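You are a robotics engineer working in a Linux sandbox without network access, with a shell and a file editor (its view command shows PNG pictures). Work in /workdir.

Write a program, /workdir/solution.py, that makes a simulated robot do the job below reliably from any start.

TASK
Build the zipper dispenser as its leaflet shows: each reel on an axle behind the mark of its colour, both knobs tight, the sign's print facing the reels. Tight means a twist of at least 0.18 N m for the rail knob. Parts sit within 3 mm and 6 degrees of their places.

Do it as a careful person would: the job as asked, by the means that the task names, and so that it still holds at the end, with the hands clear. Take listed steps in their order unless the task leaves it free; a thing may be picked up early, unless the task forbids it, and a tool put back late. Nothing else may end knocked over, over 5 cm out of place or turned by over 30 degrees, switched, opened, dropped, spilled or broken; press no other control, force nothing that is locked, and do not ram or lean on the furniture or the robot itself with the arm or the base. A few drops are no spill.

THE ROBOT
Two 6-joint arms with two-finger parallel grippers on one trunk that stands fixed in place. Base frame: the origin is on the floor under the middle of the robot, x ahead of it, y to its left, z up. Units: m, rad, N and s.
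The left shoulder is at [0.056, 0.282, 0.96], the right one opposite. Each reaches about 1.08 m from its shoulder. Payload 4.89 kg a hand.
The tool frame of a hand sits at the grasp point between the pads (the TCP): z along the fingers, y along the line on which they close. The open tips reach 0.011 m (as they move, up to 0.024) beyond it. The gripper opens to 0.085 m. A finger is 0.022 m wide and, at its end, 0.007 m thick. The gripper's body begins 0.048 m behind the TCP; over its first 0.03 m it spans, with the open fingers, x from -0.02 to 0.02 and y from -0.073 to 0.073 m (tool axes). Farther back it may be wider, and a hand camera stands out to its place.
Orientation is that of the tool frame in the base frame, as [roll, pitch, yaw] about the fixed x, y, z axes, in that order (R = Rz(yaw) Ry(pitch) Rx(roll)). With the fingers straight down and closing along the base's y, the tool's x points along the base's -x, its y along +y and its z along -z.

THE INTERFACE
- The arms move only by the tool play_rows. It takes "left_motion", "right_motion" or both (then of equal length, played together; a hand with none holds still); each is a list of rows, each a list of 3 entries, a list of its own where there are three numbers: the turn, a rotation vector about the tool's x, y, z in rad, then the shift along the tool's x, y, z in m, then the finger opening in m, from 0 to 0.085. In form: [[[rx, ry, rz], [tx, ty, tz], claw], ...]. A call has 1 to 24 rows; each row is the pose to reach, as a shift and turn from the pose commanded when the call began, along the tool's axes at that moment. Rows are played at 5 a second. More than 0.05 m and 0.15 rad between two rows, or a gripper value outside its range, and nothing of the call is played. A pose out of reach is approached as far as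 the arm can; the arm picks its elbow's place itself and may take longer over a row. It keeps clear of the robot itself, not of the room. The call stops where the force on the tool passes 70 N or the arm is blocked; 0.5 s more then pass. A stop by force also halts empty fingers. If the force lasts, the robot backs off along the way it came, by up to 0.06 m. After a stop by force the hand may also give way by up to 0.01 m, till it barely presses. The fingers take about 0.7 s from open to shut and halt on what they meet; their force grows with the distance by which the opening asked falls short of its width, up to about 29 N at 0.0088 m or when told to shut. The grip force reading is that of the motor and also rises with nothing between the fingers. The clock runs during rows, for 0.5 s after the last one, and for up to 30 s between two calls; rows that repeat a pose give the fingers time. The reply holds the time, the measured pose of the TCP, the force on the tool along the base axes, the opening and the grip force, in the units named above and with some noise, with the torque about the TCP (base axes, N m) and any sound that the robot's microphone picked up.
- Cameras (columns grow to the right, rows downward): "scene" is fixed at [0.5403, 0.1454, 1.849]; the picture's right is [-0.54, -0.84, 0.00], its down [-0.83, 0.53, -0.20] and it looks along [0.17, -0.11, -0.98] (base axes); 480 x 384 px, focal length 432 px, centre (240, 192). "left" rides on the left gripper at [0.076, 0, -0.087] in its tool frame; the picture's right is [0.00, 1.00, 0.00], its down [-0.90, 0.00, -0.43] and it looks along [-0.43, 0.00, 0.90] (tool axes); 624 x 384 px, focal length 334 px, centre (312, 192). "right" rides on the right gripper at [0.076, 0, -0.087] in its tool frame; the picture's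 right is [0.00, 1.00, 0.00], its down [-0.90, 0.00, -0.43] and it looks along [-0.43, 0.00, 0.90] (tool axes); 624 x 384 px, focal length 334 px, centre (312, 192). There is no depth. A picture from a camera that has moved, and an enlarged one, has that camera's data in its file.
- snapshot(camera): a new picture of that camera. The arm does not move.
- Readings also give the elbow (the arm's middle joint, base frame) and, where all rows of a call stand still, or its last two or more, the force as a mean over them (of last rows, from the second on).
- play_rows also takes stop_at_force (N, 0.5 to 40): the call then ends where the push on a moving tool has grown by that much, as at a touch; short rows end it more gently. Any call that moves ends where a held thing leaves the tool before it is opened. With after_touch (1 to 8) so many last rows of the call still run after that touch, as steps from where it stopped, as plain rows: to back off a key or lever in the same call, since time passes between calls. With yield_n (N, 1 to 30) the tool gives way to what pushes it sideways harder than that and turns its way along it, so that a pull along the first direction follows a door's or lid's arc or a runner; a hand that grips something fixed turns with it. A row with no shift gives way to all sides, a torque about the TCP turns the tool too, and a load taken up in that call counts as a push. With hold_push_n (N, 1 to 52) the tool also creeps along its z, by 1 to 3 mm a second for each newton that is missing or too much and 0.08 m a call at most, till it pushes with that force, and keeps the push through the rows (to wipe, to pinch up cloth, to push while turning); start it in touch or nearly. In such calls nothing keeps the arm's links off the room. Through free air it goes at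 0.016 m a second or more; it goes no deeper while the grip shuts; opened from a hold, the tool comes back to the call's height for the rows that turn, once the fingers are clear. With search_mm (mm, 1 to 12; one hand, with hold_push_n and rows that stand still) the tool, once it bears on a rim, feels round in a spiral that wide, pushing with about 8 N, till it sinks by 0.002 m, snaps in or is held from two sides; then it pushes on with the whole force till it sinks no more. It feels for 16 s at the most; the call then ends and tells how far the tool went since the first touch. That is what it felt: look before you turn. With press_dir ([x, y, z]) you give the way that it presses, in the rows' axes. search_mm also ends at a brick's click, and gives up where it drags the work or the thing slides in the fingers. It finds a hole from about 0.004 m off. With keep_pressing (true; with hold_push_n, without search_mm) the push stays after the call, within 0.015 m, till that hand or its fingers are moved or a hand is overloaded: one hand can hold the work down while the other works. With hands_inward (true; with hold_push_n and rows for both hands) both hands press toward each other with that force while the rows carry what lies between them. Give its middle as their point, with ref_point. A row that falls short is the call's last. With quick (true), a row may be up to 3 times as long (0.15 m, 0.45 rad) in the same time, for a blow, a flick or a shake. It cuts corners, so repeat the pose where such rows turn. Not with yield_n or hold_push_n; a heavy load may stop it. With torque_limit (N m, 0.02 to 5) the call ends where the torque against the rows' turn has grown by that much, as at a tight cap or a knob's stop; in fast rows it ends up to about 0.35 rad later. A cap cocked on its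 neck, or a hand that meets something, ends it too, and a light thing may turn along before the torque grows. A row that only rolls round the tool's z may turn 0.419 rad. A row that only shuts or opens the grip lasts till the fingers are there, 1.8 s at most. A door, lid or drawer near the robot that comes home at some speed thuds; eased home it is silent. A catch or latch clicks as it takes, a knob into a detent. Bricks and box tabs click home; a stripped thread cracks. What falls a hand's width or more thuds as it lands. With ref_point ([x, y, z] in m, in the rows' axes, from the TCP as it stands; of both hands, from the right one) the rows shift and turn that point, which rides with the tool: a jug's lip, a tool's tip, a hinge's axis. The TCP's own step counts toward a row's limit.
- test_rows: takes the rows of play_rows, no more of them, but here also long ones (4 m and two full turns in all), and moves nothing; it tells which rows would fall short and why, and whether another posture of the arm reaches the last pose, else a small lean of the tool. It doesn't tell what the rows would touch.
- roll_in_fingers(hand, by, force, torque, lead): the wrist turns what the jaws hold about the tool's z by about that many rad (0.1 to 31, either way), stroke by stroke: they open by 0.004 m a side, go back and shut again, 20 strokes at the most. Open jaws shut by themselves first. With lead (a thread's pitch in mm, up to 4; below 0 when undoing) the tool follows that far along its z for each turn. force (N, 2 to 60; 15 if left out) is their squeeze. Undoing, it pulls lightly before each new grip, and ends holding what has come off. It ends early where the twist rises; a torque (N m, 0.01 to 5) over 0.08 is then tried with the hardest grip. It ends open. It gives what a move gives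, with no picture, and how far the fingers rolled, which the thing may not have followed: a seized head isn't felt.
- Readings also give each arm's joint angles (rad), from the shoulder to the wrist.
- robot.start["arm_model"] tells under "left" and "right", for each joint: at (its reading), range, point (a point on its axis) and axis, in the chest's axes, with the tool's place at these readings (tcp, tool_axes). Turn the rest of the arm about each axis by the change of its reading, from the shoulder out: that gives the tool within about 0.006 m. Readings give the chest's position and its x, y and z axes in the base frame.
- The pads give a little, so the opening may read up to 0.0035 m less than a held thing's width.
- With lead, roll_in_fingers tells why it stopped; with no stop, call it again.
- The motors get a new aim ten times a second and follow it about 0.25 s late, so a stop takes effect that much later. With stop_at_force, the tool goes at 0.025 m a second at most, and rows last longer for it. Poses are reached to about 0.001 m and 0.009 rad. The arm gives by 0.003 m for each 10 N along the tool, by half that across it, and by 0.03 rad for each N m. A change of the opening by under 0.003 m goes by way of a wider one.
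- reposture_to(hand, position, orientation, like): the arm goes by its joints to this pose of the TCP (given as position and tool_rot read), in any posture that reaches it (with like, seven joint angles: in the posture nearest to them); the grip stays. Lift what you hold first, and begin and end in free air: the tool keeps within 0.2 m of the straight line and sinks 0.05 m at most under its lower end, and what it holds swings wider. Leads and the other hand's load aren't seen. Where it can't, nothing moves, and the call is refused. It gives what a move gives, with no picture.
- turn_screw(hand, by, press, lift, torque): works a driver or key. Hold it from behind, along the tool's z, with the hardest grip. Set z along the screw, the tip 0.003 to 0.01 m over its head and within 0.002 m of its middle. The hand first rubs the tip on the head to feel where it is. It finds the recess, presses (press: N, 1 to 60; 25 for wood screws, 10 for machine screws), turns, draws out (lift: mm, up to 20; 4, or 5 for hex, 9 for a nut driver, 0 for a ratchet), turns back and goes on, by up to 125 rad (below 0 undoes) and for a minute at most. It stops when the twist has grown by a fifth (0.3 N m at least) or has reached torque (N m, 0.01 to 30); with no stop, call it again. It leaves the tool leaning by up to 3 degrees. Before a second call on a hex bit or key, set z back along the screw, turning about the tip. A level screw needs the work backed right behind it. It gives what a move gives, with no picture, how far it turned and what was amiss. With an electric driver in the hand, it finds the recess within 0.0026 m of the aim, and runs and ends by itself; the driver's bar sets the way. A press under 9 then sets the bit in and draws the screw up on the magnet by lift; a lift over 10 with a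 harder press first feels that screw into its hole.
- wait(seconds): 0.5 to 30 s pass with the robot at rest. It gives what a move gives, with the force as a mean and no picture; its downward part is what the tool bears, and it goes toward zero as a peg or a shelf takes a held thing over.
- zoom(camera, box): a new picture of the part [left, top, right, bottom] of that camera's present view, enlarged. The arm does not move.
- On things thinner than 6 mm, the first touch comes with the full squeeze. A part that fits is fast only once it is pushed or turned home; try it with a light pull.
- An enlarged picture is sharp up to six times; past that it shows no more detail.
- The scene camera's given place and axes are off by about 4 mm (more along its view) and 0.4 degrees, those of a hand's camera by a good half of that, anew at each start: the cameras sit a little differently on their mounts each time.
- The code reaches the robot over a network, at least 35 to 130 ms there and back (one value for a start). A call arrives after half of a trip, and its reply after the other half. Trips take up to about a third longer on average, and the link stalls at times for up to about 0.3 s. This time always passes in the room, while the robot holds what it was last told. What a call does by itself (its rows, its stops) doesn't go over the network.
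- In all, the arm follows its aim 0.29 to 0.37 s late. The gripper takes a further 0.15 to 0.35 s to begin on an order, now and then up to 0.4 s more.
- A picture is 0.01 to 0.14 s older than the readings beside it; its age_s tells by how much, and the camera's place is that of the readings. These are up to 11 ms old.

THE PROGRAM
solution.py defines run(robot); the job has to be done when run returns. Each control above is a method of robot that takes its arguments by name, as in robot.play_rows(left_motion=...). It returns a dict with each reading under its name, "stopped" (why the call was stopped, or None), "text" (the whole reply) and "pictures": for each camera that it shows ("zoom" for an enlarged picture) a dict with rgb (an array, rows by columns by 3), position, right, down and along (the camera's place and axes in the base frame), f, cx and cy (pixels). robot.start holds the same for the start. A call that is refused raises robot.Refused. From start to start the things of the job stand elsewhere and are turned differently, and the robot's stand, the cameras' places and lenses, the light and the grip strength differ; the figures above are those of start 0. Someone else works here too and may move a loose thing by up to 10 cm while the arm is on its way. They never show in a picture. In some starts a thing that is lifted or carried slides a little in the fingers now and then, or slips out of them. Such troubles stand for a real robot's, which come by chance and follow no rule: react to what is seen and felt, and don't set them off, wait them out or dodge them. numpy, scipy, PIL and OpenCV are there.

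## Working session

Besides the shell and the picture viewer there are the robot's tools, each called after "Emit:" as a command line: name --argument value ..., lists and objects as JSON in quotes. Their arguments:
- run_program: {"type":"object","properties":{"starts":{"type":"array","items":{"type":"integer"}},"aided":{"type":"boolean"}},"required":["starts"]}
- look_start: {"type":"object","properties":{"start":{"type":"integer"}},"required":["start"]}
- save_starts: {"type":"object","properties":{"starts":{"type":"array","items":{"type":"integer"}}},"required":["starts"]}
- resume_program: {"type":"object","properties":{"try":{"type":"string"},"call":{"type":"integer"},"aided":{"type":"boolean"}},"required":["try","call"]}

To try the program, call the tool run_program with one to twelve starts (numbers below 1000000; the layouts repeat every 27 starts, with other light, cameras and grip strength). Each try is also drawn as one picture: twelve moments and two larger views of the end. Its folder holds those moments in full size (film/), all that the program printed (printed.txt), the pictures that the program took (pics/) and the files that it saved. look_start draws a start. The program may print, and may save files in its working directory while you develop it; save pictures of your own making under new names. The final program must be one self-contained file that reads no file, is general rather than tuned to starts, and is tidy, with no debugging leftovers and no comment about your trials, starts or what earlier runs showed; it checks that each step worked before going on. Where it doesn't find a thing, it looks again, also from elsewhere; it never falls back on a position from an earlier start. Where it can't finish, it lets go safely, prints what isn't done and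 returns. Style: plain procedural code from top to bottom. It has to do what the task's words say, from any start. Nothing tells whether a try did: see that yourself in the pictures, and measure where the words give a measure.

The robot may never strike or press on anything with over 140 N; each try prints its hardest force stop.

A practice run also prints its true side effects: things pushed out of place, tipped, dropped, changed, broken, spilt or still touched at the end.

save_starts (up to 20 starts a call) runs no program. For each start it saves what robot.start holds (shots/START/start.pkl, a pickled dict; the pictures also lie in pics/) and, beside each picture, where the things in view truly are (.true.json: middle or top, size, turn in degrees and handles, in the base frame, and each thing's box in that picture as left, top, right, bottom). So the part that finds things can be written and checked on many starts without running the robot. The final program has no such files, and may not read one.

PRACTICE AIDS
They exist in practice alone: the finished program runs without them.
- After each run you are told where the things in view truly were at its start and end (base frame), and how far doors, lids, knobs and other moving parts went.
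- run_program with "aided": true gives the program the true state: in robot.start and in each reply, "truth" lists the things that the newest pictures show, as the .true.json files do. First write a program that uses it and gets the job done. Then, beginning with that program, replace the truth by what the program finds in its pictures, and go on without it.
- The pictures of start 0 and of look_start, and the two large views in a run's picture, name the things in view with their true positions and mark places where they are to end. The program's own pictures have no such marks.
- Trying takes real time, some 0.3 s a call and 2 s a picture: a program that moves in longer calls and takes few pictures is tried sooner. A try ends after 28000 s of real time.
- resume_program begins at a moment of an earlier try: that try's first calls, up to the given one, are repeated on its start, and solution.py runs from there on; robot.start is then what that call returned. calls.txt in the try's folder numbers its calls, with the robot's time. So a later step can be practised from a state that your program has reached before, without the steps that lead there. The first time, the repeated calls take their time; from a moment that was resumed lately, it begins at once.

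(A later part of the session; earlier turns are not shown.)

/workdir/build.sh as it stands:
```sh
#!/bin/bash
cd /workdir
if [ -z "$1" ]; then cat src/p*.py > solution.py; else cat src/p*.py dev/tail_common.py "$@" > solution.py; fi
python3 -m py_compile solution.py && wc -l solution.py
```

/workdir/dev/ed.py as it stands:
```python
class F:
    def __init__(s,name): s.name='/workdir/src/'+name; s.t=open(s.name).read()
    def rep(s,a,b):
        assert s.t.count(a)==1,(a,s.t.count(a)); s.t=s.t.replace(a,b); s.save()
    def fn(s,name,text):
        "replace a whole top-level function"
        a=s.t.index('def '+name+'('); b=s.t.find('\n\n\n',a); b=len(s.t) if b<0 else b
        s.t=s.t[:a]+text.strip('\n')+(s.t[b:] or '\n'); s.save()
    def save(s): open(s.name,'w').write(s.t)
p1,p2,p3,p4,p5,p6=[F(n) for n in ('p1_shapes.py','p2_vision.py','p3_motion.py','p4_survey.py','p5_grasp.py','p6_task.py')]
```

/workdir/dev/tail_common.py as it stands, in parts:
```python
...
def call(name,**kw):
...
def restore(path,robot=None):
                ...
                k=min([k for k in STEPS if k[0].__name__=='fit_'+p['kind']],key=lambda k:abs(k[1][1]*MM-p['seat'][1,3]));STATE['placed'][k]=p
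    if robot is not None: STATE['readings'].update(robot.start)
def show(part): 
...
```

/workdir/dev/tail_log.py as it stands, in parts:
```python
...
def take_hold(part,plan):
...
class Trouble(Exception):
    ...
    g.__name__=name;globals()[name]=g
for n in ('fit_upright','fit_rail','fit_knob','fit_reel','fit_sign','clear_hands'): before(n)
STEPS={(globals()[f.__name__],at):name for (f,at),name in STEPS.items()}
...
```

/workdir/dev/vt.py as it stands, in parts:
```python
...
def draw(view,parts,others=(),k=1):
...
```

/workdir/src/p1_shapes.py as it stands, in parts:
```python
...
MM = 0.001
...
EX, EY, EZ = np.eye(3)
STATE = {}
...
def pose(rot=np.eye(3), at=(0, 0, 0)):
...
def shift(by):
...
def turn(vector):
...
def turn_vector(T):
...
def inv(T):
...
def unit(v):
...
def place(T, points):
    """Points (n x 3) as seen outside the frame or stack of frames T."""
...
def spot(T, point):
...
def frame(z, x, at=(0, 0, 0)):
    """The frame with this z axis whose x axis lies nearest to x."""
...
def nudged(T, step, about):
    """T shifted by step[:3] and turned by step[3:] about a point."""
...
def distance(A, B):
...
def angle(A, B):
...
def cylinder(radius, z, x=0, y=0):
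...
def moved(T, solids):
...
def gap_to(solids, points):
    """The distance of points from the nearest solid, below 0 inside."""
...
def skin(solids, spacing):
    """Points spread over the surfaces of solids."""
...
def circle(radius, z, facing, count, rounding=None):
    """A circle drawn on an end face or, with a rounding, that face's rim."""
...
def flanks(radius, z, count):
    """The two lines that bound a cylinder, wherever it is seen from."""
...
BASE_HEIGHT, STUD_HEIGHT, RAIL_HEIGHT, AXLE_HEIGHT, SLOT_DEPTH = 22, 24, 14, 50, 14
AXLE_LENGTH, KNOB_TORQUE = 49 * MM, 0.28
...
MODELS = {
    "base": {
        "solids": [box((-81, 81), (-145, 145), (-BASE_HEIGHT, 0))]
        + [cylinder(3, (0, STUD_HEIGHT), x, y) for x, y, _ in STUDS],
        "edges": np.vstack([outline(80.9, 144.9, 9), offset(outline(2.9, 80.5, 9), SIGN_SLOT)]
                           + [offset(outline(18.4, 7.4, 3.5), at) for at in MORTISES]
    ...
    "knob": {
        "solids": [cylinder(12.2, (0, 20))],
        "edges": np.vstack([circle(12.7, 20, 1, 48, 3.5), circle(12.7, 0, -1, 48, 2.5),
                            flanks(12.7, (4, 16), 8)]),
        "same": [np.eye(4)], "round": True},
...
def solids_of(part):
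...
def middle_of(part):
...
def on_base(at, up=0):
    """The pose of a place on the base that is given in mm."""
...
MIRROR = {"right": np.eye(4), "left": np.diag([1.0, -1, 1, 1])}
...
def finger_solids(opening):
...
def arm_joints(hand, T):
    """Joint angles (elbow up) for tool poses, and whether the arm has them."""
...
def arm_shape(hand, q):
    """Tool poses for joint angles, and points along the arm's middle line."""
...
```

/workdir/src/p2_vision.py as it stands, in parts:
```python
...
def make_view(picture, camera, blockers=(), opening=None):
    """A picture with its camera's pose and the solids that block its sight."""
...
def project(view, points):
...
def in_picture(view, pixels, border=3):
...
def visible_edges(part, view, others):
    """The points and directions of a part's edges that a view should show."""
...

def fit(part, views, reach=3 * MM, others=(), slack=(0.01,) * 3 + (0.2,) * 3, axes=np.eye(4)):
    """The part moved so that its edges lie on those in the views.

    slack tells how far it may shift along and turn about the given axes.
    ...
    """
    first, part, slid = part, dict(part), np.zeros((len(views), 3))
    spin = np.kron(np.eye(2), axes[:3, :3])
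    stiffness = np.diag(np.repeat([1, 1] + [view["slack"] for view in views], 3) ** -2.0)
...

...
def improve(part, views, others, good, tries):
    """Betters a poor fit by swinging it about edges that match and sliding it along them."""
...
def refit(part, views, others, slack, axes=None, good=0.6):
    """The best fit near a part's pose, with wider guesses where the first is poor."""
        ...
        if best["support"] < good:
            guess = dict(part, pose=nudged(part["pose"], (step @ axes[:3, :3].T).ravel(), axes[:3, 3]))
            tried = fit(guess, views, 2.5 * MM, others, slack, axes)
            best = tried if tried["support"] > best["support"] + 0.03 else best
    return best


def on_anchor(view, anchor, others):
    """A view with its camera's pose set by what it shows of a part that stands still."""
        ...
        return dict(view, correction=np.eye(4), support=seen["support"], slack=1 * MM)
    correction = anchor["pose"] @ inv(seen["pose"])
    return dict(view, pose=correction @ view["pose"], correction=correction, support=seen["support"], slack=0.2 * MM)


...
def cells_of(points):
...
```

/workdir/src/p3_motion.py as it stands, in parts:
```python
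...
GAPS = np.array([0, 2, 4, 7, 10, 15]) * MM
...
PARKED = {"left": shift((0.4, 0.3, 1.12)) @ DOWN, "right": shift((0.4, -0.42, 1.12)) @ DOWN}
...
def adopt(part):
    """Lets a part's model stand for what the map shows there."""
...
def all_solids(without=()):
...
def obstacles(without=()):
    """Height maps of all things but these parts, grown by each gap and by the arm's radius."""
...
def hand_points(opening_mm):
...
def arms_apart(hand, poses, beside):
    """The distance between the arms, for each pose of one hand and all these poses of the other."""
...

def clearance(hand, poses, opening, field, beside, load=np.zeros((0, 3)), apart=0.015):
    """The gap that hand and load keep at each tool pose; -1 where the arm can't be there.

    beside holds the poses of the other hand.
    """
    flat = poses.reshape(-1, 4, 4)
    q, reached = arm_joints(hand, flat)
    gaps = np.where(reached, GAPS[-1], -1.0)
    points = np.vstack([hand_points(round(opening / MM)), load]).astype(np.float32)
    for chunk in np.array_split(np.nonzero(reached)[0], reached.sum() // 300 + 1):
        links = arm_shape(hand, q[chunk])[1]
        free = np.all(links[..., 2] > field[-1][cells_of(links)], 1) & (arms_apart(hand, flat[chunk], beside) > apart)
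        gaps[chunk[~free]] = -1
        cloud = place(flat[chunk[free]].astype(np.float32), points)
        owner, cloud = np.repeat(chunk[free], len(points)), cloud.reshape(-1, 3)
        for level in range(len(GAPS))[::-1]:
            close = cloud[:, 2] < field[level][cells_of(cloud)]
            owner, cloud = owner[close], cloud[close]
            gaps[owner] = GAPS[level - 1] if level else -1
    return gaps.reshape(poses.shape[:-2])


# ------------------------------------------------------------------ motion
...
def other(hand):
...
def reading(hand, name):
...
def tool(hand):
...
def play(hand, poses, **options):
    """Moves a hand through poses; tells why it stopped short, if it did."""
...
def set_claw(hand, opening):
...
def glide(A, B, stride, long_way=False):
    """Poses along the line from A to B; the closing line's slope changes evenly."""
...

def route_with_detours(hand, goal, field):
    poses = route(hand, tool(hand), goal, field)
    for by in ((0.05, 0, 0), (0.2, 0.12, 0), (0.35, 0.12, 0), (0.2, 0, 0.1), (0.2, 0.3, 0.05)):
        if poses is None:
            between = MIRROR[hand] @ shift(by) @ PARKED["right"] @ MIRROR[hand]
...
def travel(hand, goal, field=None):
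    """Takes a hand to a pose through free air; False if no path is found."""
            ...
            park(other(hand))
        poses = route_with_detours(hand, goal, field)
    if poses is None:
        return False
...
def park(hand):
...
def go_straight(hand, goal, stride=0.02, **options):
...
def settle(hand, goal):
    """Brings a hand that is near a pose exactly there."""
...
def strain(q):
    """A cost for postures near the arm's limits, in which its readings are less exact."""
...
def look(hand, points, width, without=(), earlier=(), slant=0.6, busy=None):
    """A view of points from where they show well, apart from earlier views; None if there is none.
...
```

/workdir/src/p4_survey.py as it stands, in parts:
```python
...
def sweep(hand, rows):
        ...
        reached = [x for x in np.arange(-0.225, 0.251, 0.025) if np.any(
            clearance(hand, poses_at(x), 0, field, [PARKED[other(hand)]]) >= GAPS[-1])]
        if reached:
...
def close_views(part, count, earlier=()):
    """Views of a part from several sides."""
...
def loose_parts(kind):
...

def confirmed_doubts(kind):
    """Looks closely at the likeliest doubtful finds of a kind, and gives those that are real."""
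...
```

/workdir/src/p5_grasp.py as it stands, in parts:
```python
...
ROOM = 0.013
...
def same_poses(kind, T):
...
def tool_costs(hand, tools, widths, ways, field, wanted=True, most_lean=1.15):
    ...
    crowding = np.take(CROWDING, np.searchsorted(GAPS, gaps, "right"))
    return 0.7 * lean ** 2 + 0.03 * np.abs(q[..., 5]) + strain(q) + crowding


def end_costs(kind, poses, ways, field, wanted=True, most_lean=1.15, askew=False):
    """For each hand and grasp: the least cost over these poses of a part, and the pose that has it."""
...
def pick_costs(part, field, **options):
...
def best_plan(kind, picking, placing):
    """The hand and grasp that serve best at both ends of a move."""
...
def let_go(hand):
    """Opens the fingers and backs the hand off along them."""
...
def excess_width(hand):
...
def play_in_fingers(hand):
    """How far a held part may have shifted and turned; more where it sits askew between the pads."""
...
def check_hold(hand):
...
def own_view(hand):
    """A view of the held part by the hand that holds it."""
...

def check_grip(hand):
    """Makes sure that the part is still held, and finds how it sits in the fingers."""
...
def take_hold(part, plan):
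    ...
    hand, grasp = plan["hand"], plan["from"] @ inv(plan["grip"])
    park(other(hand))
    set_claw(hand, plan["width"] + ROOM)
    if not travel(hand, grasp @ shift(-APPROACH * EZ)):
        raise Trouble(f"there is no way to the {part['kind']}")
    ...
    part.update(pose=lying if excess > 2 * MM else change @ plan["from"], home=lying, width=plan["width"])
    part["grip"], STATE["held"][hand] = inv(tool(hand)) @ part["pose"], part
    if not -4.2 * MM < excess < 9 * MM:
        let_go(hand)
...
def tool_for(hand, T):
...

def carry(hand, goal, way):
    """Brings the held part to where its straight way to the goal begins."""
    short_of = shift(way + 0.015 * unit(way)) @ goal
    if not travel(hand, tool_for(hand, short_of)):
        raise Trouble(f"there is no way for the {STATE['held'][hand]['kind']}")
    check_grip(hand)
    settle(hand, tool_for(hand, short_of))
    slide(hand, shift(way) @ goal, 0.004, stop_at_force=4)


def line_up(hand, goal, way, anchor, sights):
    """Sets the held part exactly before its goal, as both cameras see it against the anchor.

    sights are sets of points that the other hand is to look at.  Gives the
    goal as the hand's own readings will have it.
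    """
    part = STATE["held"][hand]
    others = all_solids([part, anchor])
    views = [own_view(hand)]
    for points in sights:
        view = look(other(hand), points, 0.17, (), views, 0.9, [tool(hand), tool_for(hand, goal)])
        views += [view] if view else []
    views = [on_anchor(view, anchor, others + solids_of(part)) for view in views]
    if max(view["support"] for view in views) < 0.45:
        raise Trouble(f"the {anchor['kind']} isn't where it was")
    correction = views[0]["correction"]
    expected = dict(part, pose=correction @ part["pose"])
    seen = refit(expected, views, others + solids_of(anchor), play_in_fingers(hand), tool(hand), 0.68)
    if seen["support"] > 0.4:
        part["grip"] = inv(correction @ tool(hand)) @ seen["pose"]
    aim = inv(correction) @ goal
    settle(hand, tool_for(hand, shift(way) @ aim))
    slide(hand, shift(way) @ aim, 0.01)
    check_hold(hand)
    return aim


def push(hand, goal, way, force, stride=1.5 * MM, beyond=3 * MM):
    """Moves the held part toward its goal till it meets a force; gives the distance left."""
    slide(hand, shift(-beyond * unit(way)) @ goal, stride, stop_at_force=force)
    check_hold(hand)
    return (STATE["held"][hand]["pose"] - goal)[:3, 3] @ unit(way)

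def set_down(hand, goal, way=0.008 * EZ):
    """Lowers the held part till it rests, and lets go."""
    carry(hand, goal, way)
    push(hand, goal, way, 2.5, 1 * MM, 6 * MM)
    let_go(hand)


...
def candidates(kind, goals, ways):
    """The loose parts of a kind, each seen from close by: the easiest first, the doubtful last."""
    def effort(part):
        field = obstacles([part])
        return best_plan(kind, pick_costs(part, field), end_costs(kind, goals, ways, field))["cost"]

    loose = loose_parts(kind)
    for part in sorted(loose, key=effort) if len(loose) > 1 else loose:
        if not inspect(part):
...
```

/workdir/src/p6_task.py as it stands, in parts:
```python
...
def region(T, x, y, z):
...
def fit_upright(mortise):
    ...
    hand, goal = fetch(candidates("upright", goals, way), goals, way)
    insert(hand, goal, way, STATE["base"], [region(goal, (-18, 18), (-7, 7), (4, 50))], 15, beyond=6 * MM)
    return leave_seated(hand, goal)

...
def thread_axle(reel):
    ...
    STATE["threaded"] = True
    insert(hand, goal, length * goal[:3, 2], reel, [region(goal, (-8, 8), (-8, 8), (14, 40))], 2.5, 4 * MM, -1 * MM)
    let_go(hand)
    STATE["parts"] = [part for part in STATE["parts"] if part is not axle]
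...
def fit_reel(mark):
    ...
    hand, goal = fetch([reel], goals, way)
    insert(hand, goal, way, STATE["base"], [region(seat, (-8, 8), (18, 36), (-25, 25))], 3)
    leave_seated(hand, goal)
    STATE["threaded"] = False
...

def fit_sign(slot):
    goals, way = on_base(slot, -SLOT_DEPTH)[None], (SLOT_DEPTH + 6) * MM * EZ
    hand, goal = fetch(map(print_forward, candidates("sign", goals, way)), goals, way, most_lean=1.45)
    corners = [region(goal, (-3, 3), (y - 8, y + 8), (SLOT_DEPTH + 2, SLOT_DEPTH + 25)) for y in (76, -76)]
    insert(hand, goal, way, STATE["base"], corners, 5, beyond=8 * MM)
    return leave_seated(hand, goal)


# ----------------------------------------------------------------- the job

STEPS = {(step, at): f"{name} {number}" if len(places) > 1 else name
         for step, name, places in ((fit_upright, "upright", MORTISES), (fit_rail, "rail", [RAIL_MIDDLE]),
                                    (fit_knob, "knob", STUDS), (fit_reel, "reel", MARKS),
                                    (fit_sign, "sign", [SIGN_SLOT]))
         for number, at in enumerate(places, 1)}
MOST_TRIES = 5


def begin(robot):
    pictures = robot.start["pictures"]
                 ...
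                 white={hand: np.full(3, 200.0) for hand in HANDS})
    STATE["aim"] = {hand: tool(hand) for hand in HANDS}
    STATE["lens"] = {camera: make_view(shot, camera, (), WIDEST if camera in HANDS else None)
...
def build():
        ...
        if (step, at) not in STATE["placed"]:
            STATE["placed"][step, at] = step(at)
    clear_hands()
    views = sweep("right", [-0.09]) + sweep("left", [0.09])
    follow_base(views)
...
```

```bash
cd /workdir && cp -r src /tmp/src_016 && cat > /tmp/e.py <<'E'
exec(open('/workdir/dev/ed.py').read())
p1.rep('''        "solids": [cylinder(12.2, (0, 20))],
        "edges": np.vstack([circle(12.7, 20, 1, 48, 3.5), circle(12.7, 0, -1, 48, 2.5),
                            flanks(12.7, (4, 16), 8)]),''','''        "solids": [cylinder(9.5, (0, 20)), cylinder(12.2, (0, 17))],
        "edges": np.vstack([circle(12.7, 20, 1, 48, 3.5), circle(12, 0, -1, 48, 0.1),
                            circle(3.3, 0, -1, 24), flanks(12.7, (4, 16), 8)]),''')

p2.rep('''slack=(0.01,) * 3 + (0.2,) * 3, axes=np.eye(4)):
    """The part moved so that its edges lie on those in the views.
''','''slack=(0.01,) * 3 + (0.2,) * 3, axes=np.eye(4), guess=None):
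    """The part moved so that its edges lie on those in the views, beginning at a guessed pose.
''')
p2.rep('''    first, part, slid = part, dict(part), np.zeros((len(views), 3))
''','''    first, slid = part, np.zeros((len(views), 3))
    part = dict(part, pose=part["pose"] if guess is None else guess)
''')
p2.rep('''            guess = dict(part, pose=nudged(part["pose"], (step @ axes[:3, :3].T).ravel(), axes[:3, 3]))
            tried = fit(guess, views, 2.5 * MM, others, slack, axes)
            best = tried if tried["support"] > best["support"] + 0.03 else best
    return best
''','''            guess = nudged(part["pose"], (step @ axes[:3, :3].T).ravel(), axes[:3, 3])
            tried = fit(part, views, 2.5 * MM, others, slack, axes, guess)
            best = tried if tried["support"] > best["support"] + 0.03 else best
    return best


def edge_nearness(view, reach):
    """For twelve directions, how near each pixel lies to an edge that runs that way."""
    gx, gy = (cv2.Sobel(view["tones"], cv2.CV_32F, *order) for order in ((1, 0), (0, 1)))
    across = np.arctan2(2 * (gx * gy).sum(-1), (gx * gx - gy * gy).sum(-1)) / 2
    edges = cv2.Canny(view["tones"], 12, 24, L2gradient=True) > 0
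    away = [ndimage.distance_transform_edt(~edges | (np.abs(np.cos(across - way)) > 0.25))
            for way in np.arange(12) * np.pi / 12]
    return np.exp(-(np.array(away, np.float32) / reach) ** 2)


def scan(part, views, others, poses, shifts):
    """For each of these poses of a part, the shift at which its edges best meet those in the views.

    Gives the shifted poses, the likeliest first.
    """
    total, count = np.zeros((len(poses), len(shifts))), np.full((len(poses), 1), 30)
    for view in views:
        nearness = edge_nearness(view, 1.5 * MM * view["K"][0, 0] / distance(view["pose"], part["pose"]))
        for n, T in enumerate(poses):
            points, along = visible_edges(dict(part, pose=T), view, others)
            du, dv = (project(view, points + along * MM) - project(view, points)).T
            ways = np.round(np.arctan2(dv, du) * 12 / np.pi).astype(int) % 12
            pixels = project(view, points + shifts[:, None])
            inside = in_picture(view, pixels)
            u, v = np.moveaxis(np.round(pixels * inside[..., None]).astype(int), -1, 0)
            total[n] += (nearness[ways, v, u] * inside).sum(1)
            count[n] += len(points)
    return [shift(shifts[total[n].argmax()]) @ poses[n] for n in np.argsort(-(total / count).max(1))]
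''')
p2.rep('''    correction = anchor["pose"] @ inv(seen["pose"])
    return dict(view, pose=correction @ view["pose"], correction=correction, support=seen["support"], slack=0.2 * MM)''',
'''    correction = anchor["pose"] @ inv(seen["pose"])
    return dict(view, pose=correction @ view["pose"], correction=correction, support=seen["support"],
                slack=0.2 * MM if seen["support"] > 0.63 else 0.6 * MM)''')

p3.fn('clearance','''
def clearance(hand, poses, opening, field, beside, load=np.zeros((0, 3)), apart=0.015):
    """The gap that hand and load keep at each tool pose, while the other hand is at the poses beside.

    It is -1 where the arm's links lack room, -2 where hand or load do, and -3 out of reach.
    """
    flat = poses.reshape(-1, 4, 4)
    q, reached = arm_joints(hand, flat)
    gaps = np.where(reached, GAPS[-1], -3.0)
    points = np.vstack([hand_points(round(opening / MM)), load]).astype(np.float32)
    for chunk in np.array_split(np.nonzero(reached)[0], reached.sum() // 300 + 1):
        cloud = place(flat[chunk].astype(np.float32), points)
        owner, cloud = np.repeat(chunk, len(points)), cloud.reshape(-1, 3)
        for level in range(len(GAPS))[::-1]:
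            close = cloud[:, 2] < field[level][cells_of(cloud)]
            owner, cloud = owner[close], cloud[close]
            gaps[owner] = GAPS[level - 1] if level else -2
        links = arm_shape(hand, q[chunk])[1]
        free = np.all(links[..., 2] > field[-1][cells_of(links)], 1) & (arms_apart(hand, flat[chunk], beside) > apart)
        gaps[chunk[~free]] = np.minimum(gaps[chunk[~free]], -1)
    return gaps.reshape(poses.shape[:-2])
''')
p3.fn('raised','''
def ways_up(T):
    """Directions that lead from a pose into the open: straight up, back along the fingers, aslant."""
    return np.array([EZ, -T[:3, 2]] + [EZ + lean * spot(turn(heading * EZ), -EX) for lean in (0.3, 1.0)
                                       for heading in np.radians((0, 45, -45, 90, -90, 135, -135, 180))])
''')
p3.fn('route','''
def route(hand, start, goal, field, margin):
    """The poses of a path up, across and down that keeps a margin; None if there is none.

    Near its ends the path may be as tight as these are.
    """
    part = STATE["held"].get(hand)
    load = skin(moved(part["grip"], MODELS[part["kind"]]["solids"]), 0.008) if part else np.zeros((0, 3))
    width = part["width"] if part else max(STATE["claw"][hand], float(reading(hand, "grip_width")))
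    beside, stride = [tool(other(hand))], 0.035 if part else 0.045
    ways = [glide, functools.partial(glide, long_way=True)] + ([] if part else [functools.partial(swing, hand)])
    gap_at = functools.partial(clearance, hand, opening=width, field=field, beside=beside, load=load,
                               apart=min(0.012, arms_apart(hand, start, beside) - 0.005))

    def is_free(poses, least):
        return (np.abs(np.diff(arm_joints(hand, poses)[0], axis=0)).max() < 0.3
                and all(gap_at(some).min() >= least for some in (poses[1::6], poses[1:])))

    def legs_from(T):
        least = min(gap_at(T), 4 * MM if margin > 4 * MM else 0)
        for height in (0, 0.015, 0.03, 0.05, 0.08, 0.12, 0.17):
            ends = np.array([shift(height * way) @ T for way in ways_up(T)])
            free = (end for end in ends[gap_at(ends) >= margin] if is_free(glide(T, end, 0.012), least))
            yield from ((height, end) for end in itertools.islice(free, 1))

    pairs = itertools.product(legs_from(start), legs_from(goal))
    for (h1, A), (h2, B) in sorted(pairs, key=lambda pair: pair[0][0] + pair[1][0]):
        for way in ways:
            if is_free(way(A, B, 0.012), margin):
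                legs = [glide(start, A, stride)] * (h1 > 0) + [way(A, B, stride)] + [glide(B, goal, stride)] * (h2 > 0)
                return [T for leg in legs for T in [*leg[1:], leg[-1]]]
    return None
''')
p3.fn('route_with_detours','''
def route_with_detours(hand, goal, field, margin):
    poses = route(hand, tool(hand), goal, field, margin)
    for by in ((0.05, 0, 0), (0.2, 0.12, 0), (0.35, 0.12, 0), (0.2, 0, 0.1), (0.2, 0.3, 0.05)):
        if poses is None:
            between = MIRROR[hand] @ shift(by) @ PARKED["right"] @ MIRROR[hand]
            second = route(hand, between, goal, field, margin)
            first = second and route(hand, tool(hand), between, field, margin)
            poses = first and first + second
    return poses
''')
p3.rep('''    poses = route(hand, tool(hand), goal, field)
    if poses is None:
        if other''','''    poses = route(hand, tool(hand), goal, field, 10 * MM)
    if poses is None:
        if other''')
p3.rep('''        poses = route_with_detours(hand, goal, field)
''','''        poses = route_with_detours(hand, goal, field, 10 * MM) or route_with_detours(hand, goal, field, 4 * MM)
''')

p4.fn('inspect','''
def levelled(part, views, others):
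    """The best fit of a knob or rail that rests on a face, since their lean and roll show poorly."""
    along = part["pose"][:3, 1] if part["kind"] == "rail" else EY
    level = frame(np.cross(np.cross(along, EZ), along), np.cross(along, EZ), middle_of(part))
    slack = (0.003,) * 3 + ((0.02, 0.005, 0.02) if part["kind"] == "rail" else (1e-4,) * 3)
    rests = [level @ turn(np.radians(roll) * EY) @ shift(-0.01 * EZ)
             for roll in range(0, 360, 90 if part["kind"] == "rail" else 180)]
    fits = [refit(dict(part, pose=T), views, others, slack, level) for T in rests]
    return max(fits, key=lambda p: p["support"] + 0.03 * p["pose"][2, 2])


def end_for_end(knob):
    return dict(knob, pose=knob["pose"] @ shift(0.02 * EZ) @ turn(np.pi * EX))


def best_fit(part, views, others):
    """A loose part's pose in close views."""
    starts = [part, end_for_end(part)] if part["kind"] == "knob" else [part]
    best = max((refit(start, views, others, (0.004,) * 3 + (0.1,) * 3, good=0.7) for start in starts),
               key=lambda p: p["support"])
    best = improve(best, views, others, 0.7, 40)
    if part["kind"] in ("knob", "rail"):
        level = levelled(best, views, others)
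        return level if level["support"] > best["support"] - 0.1 else best
    return best


def inspect(part):
    """Fits a part to close views; False if it isn't there."""
    views = []
    for count, enough in ((2, 0.6), (1, 0.5)):
        views = close_views(part, count, views)
        best = best_fit(part, views, all_solids([part])) if views else {"support": 0}
        if best["support"] >= enough:
            part.update(best, views=views)
            return True
    STATE["refuted"].append((part["kind"], middle_of(part)))
    return False
''')
p4.fn('confirmed_doubts','''
def lies_on_base(part):
    return gap_to(solids_of(STATE["base"]), middle_of(part) * (1, 1, 0) + STATE["base"]["pose"][2, 3] * EZ) < 0.01


def confirmed_doubts(kind, wanted=bool):
    """Looks closely at the likeliest doubtful finds of a kind, and gives those that are real."""
    for part in [part for part in STATE["doubtful"] if part["kind"] == kind and wanted(part)][:3]:
        STATE["doubtful"] = [rest for rest in STATE["doubtful"] if rest is not part]
        if gap_to(all_solids(), middle_of(part)) > 0 and inspect(part):
            adopt(part)
            yield part
''')

p5.rep('''    return 0.7 * lean ** 2 + 0.03 * np.abs(q[..., 5]) + strain(q) + crowding
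''','''    tried = sum((distance(tools, T) < 0.02) & (angle(tools, T) < 0.35) for T in STATE["failed grasps"])
    return 0.7 * lean ** 2 + 0.03 * np.abs(q[..., 5]) + strain(q) + crowding + tried
''')
p5.fn('check_grip','''
def find_in_fingers(hand, views, others, at, good=0.6):
    """The held part as these views show it, its hand being at that pose; it may have slipped far."""
    part, slack = STATE["held"][hand], play_in_fingers(hand)
    best = refit(dict(part, pose=at @ part["grip"]), views, others, slack, at, good)
    if best["support"] < good - 0.1:
        grip = part["grip"] if excess_width(hand) > 2 * MM else part["square grip"]
        poses = [at @ nudged(grip, np.r_[0, 0, 0, a * EY], 0.01 * EZ) for a in np.radians(np.arange(-96, 97, 4))]
        shifts = np.array([(x, 0, z) for x in range(-26, 27, 2) for z in range(-26, 31, 2)]) * MM @ at[:3, :3].T
        pads = place(at, np.array([(x, 0, z) for x in (-10, 0, 10) for z in range(-12, 25, 4)]) * MM)
        for T in scan(best, views, others, poses, shifts)[:12]:
            tried = fit(dict(part, pose=T), views, 3 * MM, others, slack, at)
            if tried["support"] > best["support"] + 0.08 and gap_to(solids_of(tried), pads).min() < 5 * MM:
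                best = tried
    return best


def check_grip(hand):
    """Makes sure that the part is still held and finds how it sits, if need be with the other camera."""
    check_hold(hand)
    part, views = STATE["held"][hand], [own_view(hand)]
    seen = find_in_fingers(hand, views, (), tool(hand))
    if seen["support"] < 0.5:
        points = skin(solids_of(part), 0.02)
        for _ in range(2):
            view = look(other(hand), points, 0.1 + 1.5 * np.ptp(points, axis=0).max(), (), views, 0.9, [tool(hand)])
            views += [view] if view else []
        seen = find_in_fingers(hand, views, all_solids([part]), tool(hand))
    if seen["support"] < 0.42:
        raise Trouble(f"it doesn't show how the {part['kind']} sits in the fingers")
    part["pose"], part["grip"] = seen["pose"], inv(tool(hand)) @ seen["pose"]
''')
p5.rep('''    park(other(hand))
    set_claw(hand, plan["width"] + ROOM)
''','''    STATE["failed grasps"].append(grasp)
    park(other(hand))
    set_claw(hand, plan["width"] + ROOM)
''')
p5.rep('''    part["grip"], STATE["held"][hand] = inv(tool(hand)) @ part["pose"], part
''','''    part["grip"], part["square grip"] = inv(tool(hand)) @ part["pose"], plan["grip"]
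    STATE["held"][hand] = part
''')
p5.fn('carry','''
def carry(hand, goal, way):
    """Brings the held part to where its straight way to the goal begins; tells what stopped it there, if anything."""
    part, short_of = STATE["held"][hand], shift(way + 0.015 * unit(way)) @ goal
    for _ in range(3):
        if not travel(hand, tool_for(hand, short_of)):
            raise Trouble(f"there is no way for the {part['kind']}")
        check_grip(hand)
        if distance(tool(hand), tool_for(hand, short_of)) < 8 * MM and angle(part["pose"], goal) < 0.12:
            settle(hand, tool_for(hand, short_of))
            return slide(hand, shift(way) @ goal, 0.004, stop_at_force=4)
    raise Trouble(f"the {part['kind']} keeps slipping in the fingers")
''')
p5.fn('line_up','''
def line_up(hand, goal, way, anchor, sights):
    """Sets the held part exactly before its goal, as both cameras see it against the anchor.

    sights are sets of points that the other hand is to look at.  Gives the
    goal as the hand's own readings will have it.
    """
    part = STATE["held"][hand]
    others = all_solids([part, anchor])
    views = [own_view(hand)]
    for points in sights:
        view = look(other(hand), points, 0.17, (), views, 0.9, [tool(hand), tool_for(hand, goal)])
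        views += [view] if view else []
    views = [on_anchor(view, anchor, others + solids_of(part)) for view in views]
    if max(view["support"] for view in views) < 0.45:
        raise Trouble(f"the {anchor['kind']} isn't where it was")
    at = views[0]["correction"] @ tool(hand)
    seen = find_in_fingers(hand, views, others + solids_of(anchor), at, 0.65)
    if seen["support"] > 0.42:
        part["grip"] = inv(at) @ seen["pose"]
    aim = inv(views[0]["correction"]) @ goal
    if angle(tool(hand), tool_for(hand, aim)) > 0.15:
        carry(hand, goal, way)
    if angle(part["grip"], part["square grip"]) > 0.1 or distance(part["grip"], part["square grip"]) > 6 * MM:
        if clearance(hand, tool_for(hand, goal), part["width"], obstacles([part, anchor]), [tool(other(hand))]) < -1:
            raise Trouble(f"the {part['kind']} has slipped too far in the fingers")
    settle(hand, tool_for(hand, shift(way) @ aim))
    slide(hand, shift(way) @ aim, 0.01)
    check_hold(hand)
    return aim
''')
p5.rep('''def set_down(hand, goal, way=0.008 * EZ):
    """Lowers the held part till it rests, and lets go."""
    carry(hand, goal, way)
    push(hand, goal, way, 2.5, 1 * MM, 6 * MM)
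    let_go(hand)
''','''def wiggle(hand, way):
    """Rubs the held part round under a light push, so that it drops into the hole on whose rim it stands."""
    t = np.linspace(0, 1, 22)
    radius = np.interp(t, (0, 0.3, 0.85, 1), (0, 2, 3.5, 0))
    steps = np.c_[radius * np.cos(16 * t), radius * np.sin(16 * t), np.full(len(t), -2.5)] * MM
    play(hand, [shift(step) @ STATE["aim"][hand] for step in place(frame(way, EX), steps)], stop_at_force=12)


def set_down(hand, goal, way=0.008 * EZ):
    """Lowers the held part till it rests, and lets go."""
    if not carry(hand, goal, way) and push(hand, goal, way, 2.5, 1 * MM, 0.02) > 0.012:
        wiggle(hand, way)
        push(hand, goal, way, 2.5, 1 * MM, 0.02)
    let_go(hand)
''')
p5.rep('''    """The loose parts of a kind, each seen from close by: the easiest first, the doubtful last."""
    def effort(part):
        field = obstacles([part])
        return best_plan(kind, pick_costs(part, field), end_costs(kind, goals, ways, field))["cost"]

    loose = loose_parts(kind)
''','''    """The loose parts of a kind, each seen from close by: any on the base, then the easiest, then the doubtful."""
    def effort(part):
        field = obstacles([part])
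        plan = best_plan(kind, pick_costs(part, field), end_costs(kind, goals, ways, field))
        return not lies_on_base(part), plan["cost"]

    loose = loose_parts(kind)
    loose += confirmed_doubts(kind, lambda part: lies_on_base(part) and part["support"] > 0.35)
''')

p6.fn('insert','''
def insert(hand, goal, way, anchor, sights, force, short=2 * MM, beyond=3 * MM, rub=True):
    """Lines the held part up and pushes it along its way, till no more than short is left.

    Gives the goal as the hand's own readings have it.
    """
    kind = STATE["held"][hand]["kind"]
    if carry(hand, goal, way):
        slide(hand, shift(2 * way) @ goal, 0.004)
        raise Trouble(f"something is in the {kind}'s way")
    for _ in range(4):
        aim = line_up(hand, goal, way, anchor, sights)
        left = push(hand, aim, way, force, beyond=beyond)
        if left > short and rub:
            wiggle(hand, way)
            left = push(hand, aim, way, force, beyond=beyond)
        if left < short:
            return aim
        slide(hand, shift(way) @ aim, 0.004)
    raise Trouble(f"the {kind} doesn't go in")
''')
p6.rep('''    insert(hand, goal, way, STATE["base"], [region(goal, (-18, 18), (-7, 7), (4, 50))], 15, beyond=6 * MM)
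''','''    aim = insert(hand, goal, way, STATE["base"], [region(goal, (-18, 18), (-7, 7), (4, 50))], 5, 8 * MM, 0)
    push(hand, aim, way, 15, beyond=6 * MM)
''')
p6.fn('fit_knob','''
def start_knob(goals):
    """Sets a knob on a stud and feels that it has dropped over its end; gives that knob and its hand."""
    way = (STUD_HEIGHT - RAIL_HEIGHT + 7) * MM * EZ
    hand, goal = fetch(candidates("knob", goals, way), goals, way, most_lean=0.05)
    knob, sights = STATE["held"][hand], [region(goal, (-13, 13), (-13, 13), (3, 22))] * 2
    for _ in range(3):
        insert(hand, goal, way, STATE["base"], sights, 4, 12 * MM, rub=False)
        touching = tool(hand)
        felt = play(hand, [STATE["aim"][hand]] * 3, hold_push_n=8, search_mm=4)
        STATE["aim"][hand] = tool(hand)
        if felt and "held from two sides" in felt and (knob["pose"] - goal)[2, 3] < 8.5 * MM:
            if (touching - tool(hand))[2, 3] < 2 * MM:
                settle(hand, touching)
            return knob, hand
        slide(hand, shift(way) @ knob["pose"], 0.004)
    raise Trouble("the knob doesn't find its stud")


def fit_knob(stud):
    goals = same_poses("knob", on_base(stud, RAIL_HEIGHT))
    begun = [(knob, None) for knob in loose_parts("knob")
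             if distance(knob["pose"], goals[0]) < 0.008 and inspect(knob) and knob["pose"][2, 2] > 0.9]
    knob, hand = begun[0] if begun else start_knob(goals)
    # The wrist turns about its own axis, so the knob has to lie on that.
    if hand and (np.hypot(*(tool(hand) - knob["pose"])[:2, 3]) > 2 * MM or tool(hand)[2, 2] > -0.998):
        let_go(hand)
        hand = None
    if not hand:
        knob["pose"] = shift((knob["pose"] - goals[0])[2, 3] * EZ) @ goals[0]
        picking = pick_costs(knob, obstacles([knob]), most_lean=0.05)
        plan = best_plan("knob", picking, picking)
        hand = plan["hand"]
        take_hold(knob, plan)
    for _ in range(6):
        stopped = call("roll_in_fingers", hand=hand, by=25, force=20, torque=KNOB_TORQUE, lead=1.0)["stopped"]
        STATE["aim"][hand] = tool(hand)
        if stopped and "torque asked for" in stopped:
            return leave_seated(hand, goals[0])
        if stopped and "nothing" in stopped:
            break
    let_go(hand)
    raise Trouble("the knob doesn't get tight")
''')
p6.rep('''    insert(hand, goal, length * goal[:3, 2], reel, [region(goal, (-8, 8), (-8, 8), (14, 40))], 2.5, 4 * MM, -1 * MM)
''','''    sights = [region(goal, (-8, 8), (-8, 8), (14, 40))]
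    insert(hand, goal, length * goal[:3, 2], reel, sights, 2.5, 4 * MM, -1 * MM, rub=False)
''')
p6.rep('''(-25, 25))], 3)
''','''(-25, 25))], 3, rub=False)
''')
p6.fn('fit_sign','''
def fit_sign(slot):
    """The sign enters with one corner, slides to that end of the slot, and is then set level."""
    goals, way = on_base(slot, -SLOT_DEPTH)[None], (SLOT_DEPTH + 6) * MM * EZ
    hand, goal = fetch(map(print_forward, candidates("sign", goals, way)), goals, way, most_lean=1.45)
    sign, side = STATE["held"][hand], 1 if hand == "right" else -1
    tipped = nudged(np.eye(4), np.array([0, 0, 0, -0.09 * side, 0, 0]), np.array([0, 0.08 * side, 0.008]))
    entry = goal @ shift((0, -0.005 * side, 0.006)) @ tipped
    corner = region(goal, (-3, 3), (68 * side, 84 * side), (SLOT_DEPTH + 2, SLOT_DEPTH + 25))
    for _ in range(3):
        aim = insert(hand, entry, SLOT_DEPTH * MM * EZ, STATE["base"], [corner] * 2, 2.5, 3 * MM, 0)
        slide(hand, shift(0.007 * side * goal[:3, 1]) @ aim, 1 * MM, stop_at_force=2.5)
        go_straight(hand, tool_for(hand, sign["pose"] @ inv(tipped)), 2 * MM, stop_at_force=5)
        aim = aim @ inv(entry) @ goal
        if angle(sign["pose"], aim) < 0.03 and push(hand, aim, way, 6, beyond=5 * MM) < 2.5 * MM:
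            return leave_seated(hand, goal)
        slide(hand, shift(way) @ sign["pose"], 0.004)
    raise Trouble("the sign doesn't go in")
''')
p6.rep('''    STATE["aim"] = {hand''','''    STATE["failed grasps"] = []
    STATE["aim"] = {hand''')
p6.rep('''            STATE["placed"][step, at] = step(at)
''','''            STATE["placed"][step, at] = step(at)
            STATE["failed grasps"].clear()
''')
E
python3 /tmp/e.py && sed -i "s/    if robot is not None: STATE\['readings'\]/    STATE.setdefault('failed grasps',[])\n    for p in STATE['held'].values(): p.setdefault('square grip',p['grip'])\n&/" dev/tail_common.py && ./build.sh
```

```text
2154 solution.py
```

```bash
cd /workdir && python3 - <<'E'
exec(open('/workdir/dev/ed.py').read())
p5.t=p5.t.replace('failed grasps','tried grasps');p5.save();p6.t=p6.t.replace('failed grasps','tried grasps');p6.save()
p5.rep('obstacles([part, anchor]), [tool(other(hand))]) < -1','obstacles([part]), [tool(other(hand))]) < -1')
E
sed -i "s/failed grasps/tried grasps/" dev/tail_common.py; ls runs/016_start4/pics | sed -n '200,206p'; cat runs/016_start4/pics/$(ls runs/016_start4/pics | sed -n '201p'); echo; grep -v "^\S* t=\S* real=\S*      " runs/016_start4/log.txt | cut -c1-170 | sed 's/ t=[0-9]* real=[0-9]*//' | grep -E "check_grip|line_up|plan |picked|checkpoint|TROUBLE" | sed -n 6,34p; ls runs/016_start4/ck*
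```

```text
257_zoom.png
260_zoom.json
260_zoom.png
262_zoom.json
262_zoom.png
268_zoom.json
268_zoom.png
{"position": [0.8133, -0.0706, 0.9234], "right": [-1.0, 0.0035, 0.0], "down": [0.0027, 0.7599, 0.65], "along": [0.0022, 0.65, -0.7599], "f": 431.6, "cx": 319.6, "cy": 152.9, "age_s": 0.024}
[193]  refit check_grip upright sup 0.79 moved [-1.   0.6  0.4] [ 0.1  0.3 -0.1]
[198]  refit line_up upright sup 0.75 moved [ 1.2  0.9 -1.7] [-0.3 -0.4 -0. ] l 0.81 [-0.1  0.3  0. ] r 0.87 [ 0.6 -0.   1.1]
[205] checkpoint upright
[210] plan right cost 0.27 w 50  z pick [ 25.8   4.5 -96.5] z place [ -0.   25.9 -96.6] tcp in part [ 0.   1.9 53.2] to [813.8  28.5 771.3] skew 0
[217]  picked, width 50.1 force [-0.5  0.5  0.1]
[219]  refit check_grip upright sup 0.82 moved [-0.1  0.2  0.2] [ 0.   0.5 -0. ]
[221]  refit check_grip upright sup 0.34 moved [17.5  0.4 -5.8] [-0.3 13.3  1.2]
[226]  refit line_up upright sup 0.23 moved [-1.8 -0.4  4. ] [-0.4 -2.3  0.4] r 0.75 [ 0.6 -1.   0.7] l 0.72 [ 0.  -0.2 -0.2]
[240] TROUBLE the upright doesn't sit in its place
[240] checkpoint clear_hands
[394] checkpoint upright
[399] plan right cost 0.38 w 50  z pick [ 18.5 -18.4 -96.5] z place [ -0.   25.9 -96.6] tcp in part [-0.  -3.5 59. ] to [813.7  28.4 770.9] skew 0
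[406]  picked, width 50.1 force [ 0.  -0.3  0.8]
[408]  refit check_grip upright sup 0.87 moved [0.3 0.3 0.3] [ 0.1  0.1 -0.2]
[411]  refit check_grip upright sup 0.81 moved [0.1 0.2 4.2] [-0.1  0.5  0.1]
[416]  refit line_up upright sup 0.76 moved [ 1.3  0.2 -1.2] [-0.2 -0.8 -0.7] r 0.83 [ 0.3 -0.7  0.3] l 0.74 [-0.  -0.2 -0.3]
[423]  refit line_up upright sup 0.27 moved [-10.1   0.3  -2.7] [ 0.  -0.1  0.4] r 0.85 [ 0.5 -0.8  0.3] l 0.77 [-0.3  0.1 -0.4]
[430]  refit line_up upright sup 0.27 moved [-1.9  0.3 -1.7] [  0.6 -10.    0.1] r 0.90 [ 0.3 -0.7 -0. ] l 0.82 [-0.2 -0.  -0.3]
[437]  refit line_up upright sup 0.27 moved [-1.4  0.5 -0. ] [ 0.9 -5.6  0.2] r 0.87 [ 0.4 -0.9  0.1] l 0.80 [-0.1  0.1 -0.3]
[441] TROUBLE the upright doesn't go in
[441] checkpoint clear_hands
[444]  refit check_grip upright sup 0.36 moved [-4.4 -0.1 -8.1] [  0.2 -13.9  -0.2]
[608] checkpoint upright
[613] plan right cost 0.53 w 50  z pick [ 26.1  -1.3 -96.5] z place [ -0.   25.9 -96.6] tcp in part [ 0.   3.5 59. ] to [814.   28.3 770.9] skew 0
[620]  picked, width 50.2 force [ 0.  -0.3 -0.2]
[622]  refit check_grip upright sup 0.83 moved [-0.6  0.2 -0.2] [-0.2  0.8  0.1]
[625]  refit check_grip upright sup 0.81 moved [-0.3  0.3  0.6] [ 0.   0.6 -0. ]
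[630]  refit line_up upright sup 0.74 moved [ 1.4 -0.1 -1.7] [ 0.1 -0.5 -0.6] r 0.84 [ 0.7 -1.1  0.3] l 0.77 [-0.7  0.5  0.5]
[637]  refit line_up upright sup 0.35 moved [-12.9   0.8  -6.8] [-0.3 -1.9 -0.3] r 0.85 [ 0.8 -1.3  0.2] l 0.75 [-1.1  0.3  1.6]
runs/016_start4/ck_176_upright.pkl
runs/016_start4/ck_205_upright.pkl
runs/016_start4/ck_240_clear_hands.pkl
runs/016_start4/ck_28_clear_hands.pkl
runs/016_start4/ck_394_upright.pkl
runs/016_start4/ck_441_clear_hands.pkl
runs/016_start4/ck_608_upright.pkl
runs/016_start4/ck_655_clear_hands.pkl
```

```bash
cd /workdir && cat >> dev/vt.py <<'E'
import json
def load_view(run,n,hand,width):
    f=glob.glob(f'/workdir/runs/{run}/pics/{n:03d}_*.json')[0]
    d=json.load(open(f));d['rgb']=np.array(Image.open(f[:-4]+'png').convert('RGB'))
    v=make_view(d,hand);T=v['given']@inv(CAMERA)
    v['blockers']=moved(T,finger_solids(width));v['opening']=width
    return v,T
def set_tool(hand,T,width):
    STATE['readings'].update({hand+'_position':T[:3,3],hand+'_tool_rot':Rotation.from_matrix(T[:3,:3]).as_euler('xyz'),hand+'_grip_width':width})
E
cat > /tmp/t.py <<'E'
exec(open('/workdir/dev/vt.py').read())
ims=[]
def G(tcp,z,closing):
    z=unit(z);return inv(frame(z,np.cross(closing,z),np.array(tcp)*MM))
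for run,ck,ns,tcp,z,w in (('016_start4','205',(219,221),(0,1.9,53.2),(0,.259,-.966),0.05),('016_start4','394',(411,419,426,444),(0,-3.5,59),(0,.259,-.966),0.05),('016_start4','608',(633,),(0,3.5,59),(0,.259,-.966),0.05),('016_start5','282',(296,299,308),(0,15.2,31.2),(0,.707,-.707),0.05)):
  for n in ns:
    restore(glob.glob(f'/workdir/runs/{run}/ck_{ck}*')[0])
    while not glob.glob(f'/workdir/runs/{run}/pics/{n:03d}_zoom.json'): n+=1
    v,T=load_view(run,n,'right',w);set_tool('right',T,w)
    s=np.sign(tcp[1]);zz=np.array(z)*(1,1,1)
    best=None
    for sy in (1,-1):
      for sc in (1,-1):
        g=G(np.array(tcp),zz*(1,sy,1),sc*EX)
        P=T@g
        if best is None or P[2,2]>best[0]+1e-3: best=(P[2,2],g)
    part=dict(kind='upright',pose=T@best[1],grip=best[1],width=w);part['square grip']=best[1];STATE['held']={'right':part}
    t=time.time();r=find_in_fingers('right',[v],(),T)
    d=inv(T)@r['pose']@inv(part['grip'])
    print(run,n,'%.2f'%r['support'],r['shown'],(middle_of(r)-middle_of(part))@T[:3,:3]*1000,np.degrees(turn_vector(d)),'%.1f s'%(time.time()-t))
    ims.append(draw(v,[r])[::2,::2] if 0 else cv2.resize(draw(v,[r]),None,fx=0.7,fy=0.7,interpolation=cv2.INTER_AREA))
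save(ims,3)
E
python3 /tmp/t.py
```

```text
016_start4 223 0.51 115 [-8.5  0.5  0.4] [ 0.2 -7.6  0.3] 0.3 s
016_start4 223 0.51 115 [-8.5  0.5  0.4] [ 0.2 -7.6  0.3] 0.3 s
016_start4 442 0.31 44 [1.7 0.1 4.1] [-0.1  1.8 -0. ] 0.6 s
016_start4 442 0.31 44 [1.7 0.1 4.1] [-0.1  1.8 -0. ] 0.5 s
016_start4 442 0.31 44 [1.7 0.1 4.1] [-0.1  1.8 -0. ] 0.5 s
016_start4 445 0.27 60 [ 36.4   0.  -11.8] [ 0.1 31.3  0. ] 0.4 s
016_start4 664 0.17 48 [-1.2 -0.2 -3. ] [ 0.1  4.6 -0.1] 0.6 s
016_start5 297 0.20 38 [-0.2  0.2 -5.6] [-0.1  6.9  0.1] 0.5 s
016_start5 301 0.22 52 [-8.4 -0.  -6.6] [ 0.  -4.3 -0. ] 0.6 s
016_start5 309 0.35 60 [ 0.5  0.2 -2.1] [-0.   2.7 -0. ] 0.6 s
```

View /tmp/a.png

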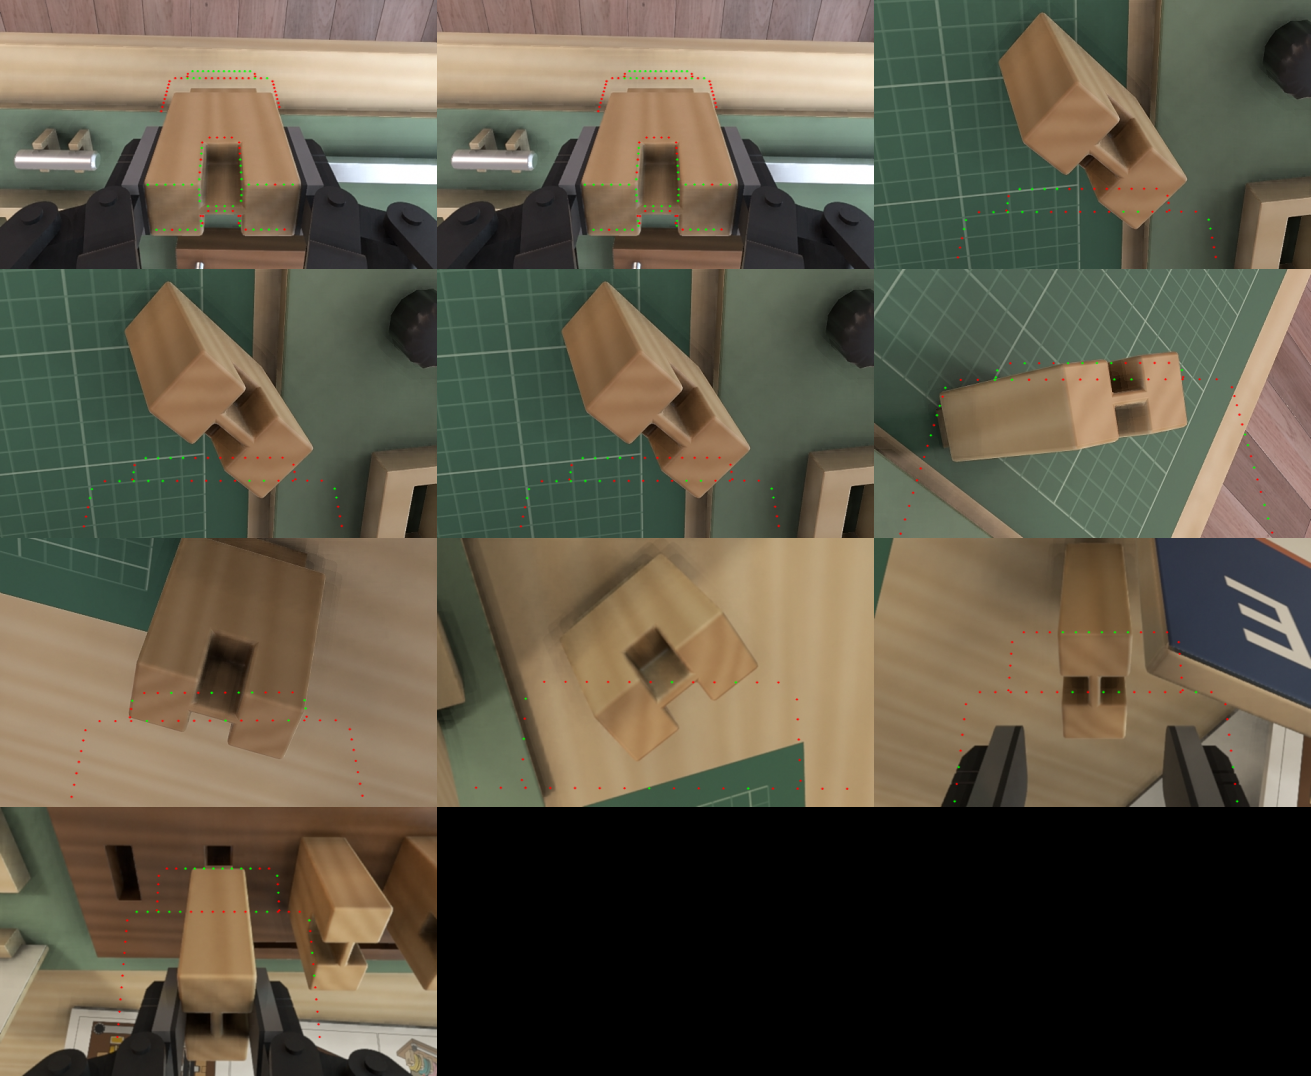

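```bash
cd /workdir && python3 - <<'E'
exec(open('/workdir/dev/ed.py').read())
p5.rep('''def find_in_fingers(hand, views, others, at, good=0.6):''','''def find_in_fingers(hand, views, others, at):''')
p5.rep('''slack, at, good)
    if best["support"] < good - 0.1:''','''slack, at, 0.68)
    if best["support"] < 0.68:''')
p5.rep('''others + solids_of(anchor), at, 0.65)''','''others + solids_of(anchor), at)''')
t=open('/workdir/dev/vt.py').read()
t=t.replace("""    f=glob.glob(f'/workdir/runs/{run}/pics/{n:03d}_*.json')[0]
""","""    zs=[int(l.split()[0]) for l in open(f'/workdir/runs/{run}/calls.txt') if l.split()[-1]=='zoom']
    fs=sorted(glob.glob(f'/workdir/runs/{run}/pics/*_zoom.json'),key=lambda f:int(os.path.basename(f).split('_')[0]));assert len(fs)==len(zs),(len(fs),len(zs))
    f=fs[np.searchsorted(zs,n)]
""")
open('/workdir/dev/vt.py','w').write(t)
E
sed -i '/while not glob/d' /tmp/t.py; python3 /tmp/t.py
```

```text
016_start4 219 0.83 118 [-5.6  0.1  0.1] [0.1 0.4 0. ] 0.1 s
016_start4 221 0.79 133 [24.7 -0.2 13.8] [ 0.2 15.  -0.8] 0.8 s
016_start4 411 0.83 124 [0.2 0.1 4.2] [-0.2  0.6  0. ] 0.0 s
016_start4 419 0.78 64 [ -5.6   0.2 -22.3] [-0.3  0.5  0. ] 0.7 s
016_start4 426 0.78 62 [ -5.6   0.2 -22.5] [-0.3  0.8  0. ] 0.8 s
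016_start4 444 0.74 64 [ -5.8   0.1 -21.7] [0.1 0.2 0.1] 0.8 s
016_start4 633 0.82 63 [-12.6   0.1 -20.4] [-0.2  1.7  0.1] 0.8 s
016_start5 296 0.76 115 [-6.2 -0.2 23.3] [ -0.4 -86.   -1.2] 0.7 s
016_start5 299 0.81 115 [28.2 -0.3 23. ] [ 0.1  3.4 -0.6] 0.6 s
016_start5 308 0.73 82 [27.6 -0.1 20.5] [-0.2  5.5 -0.3] 0.6 s
```

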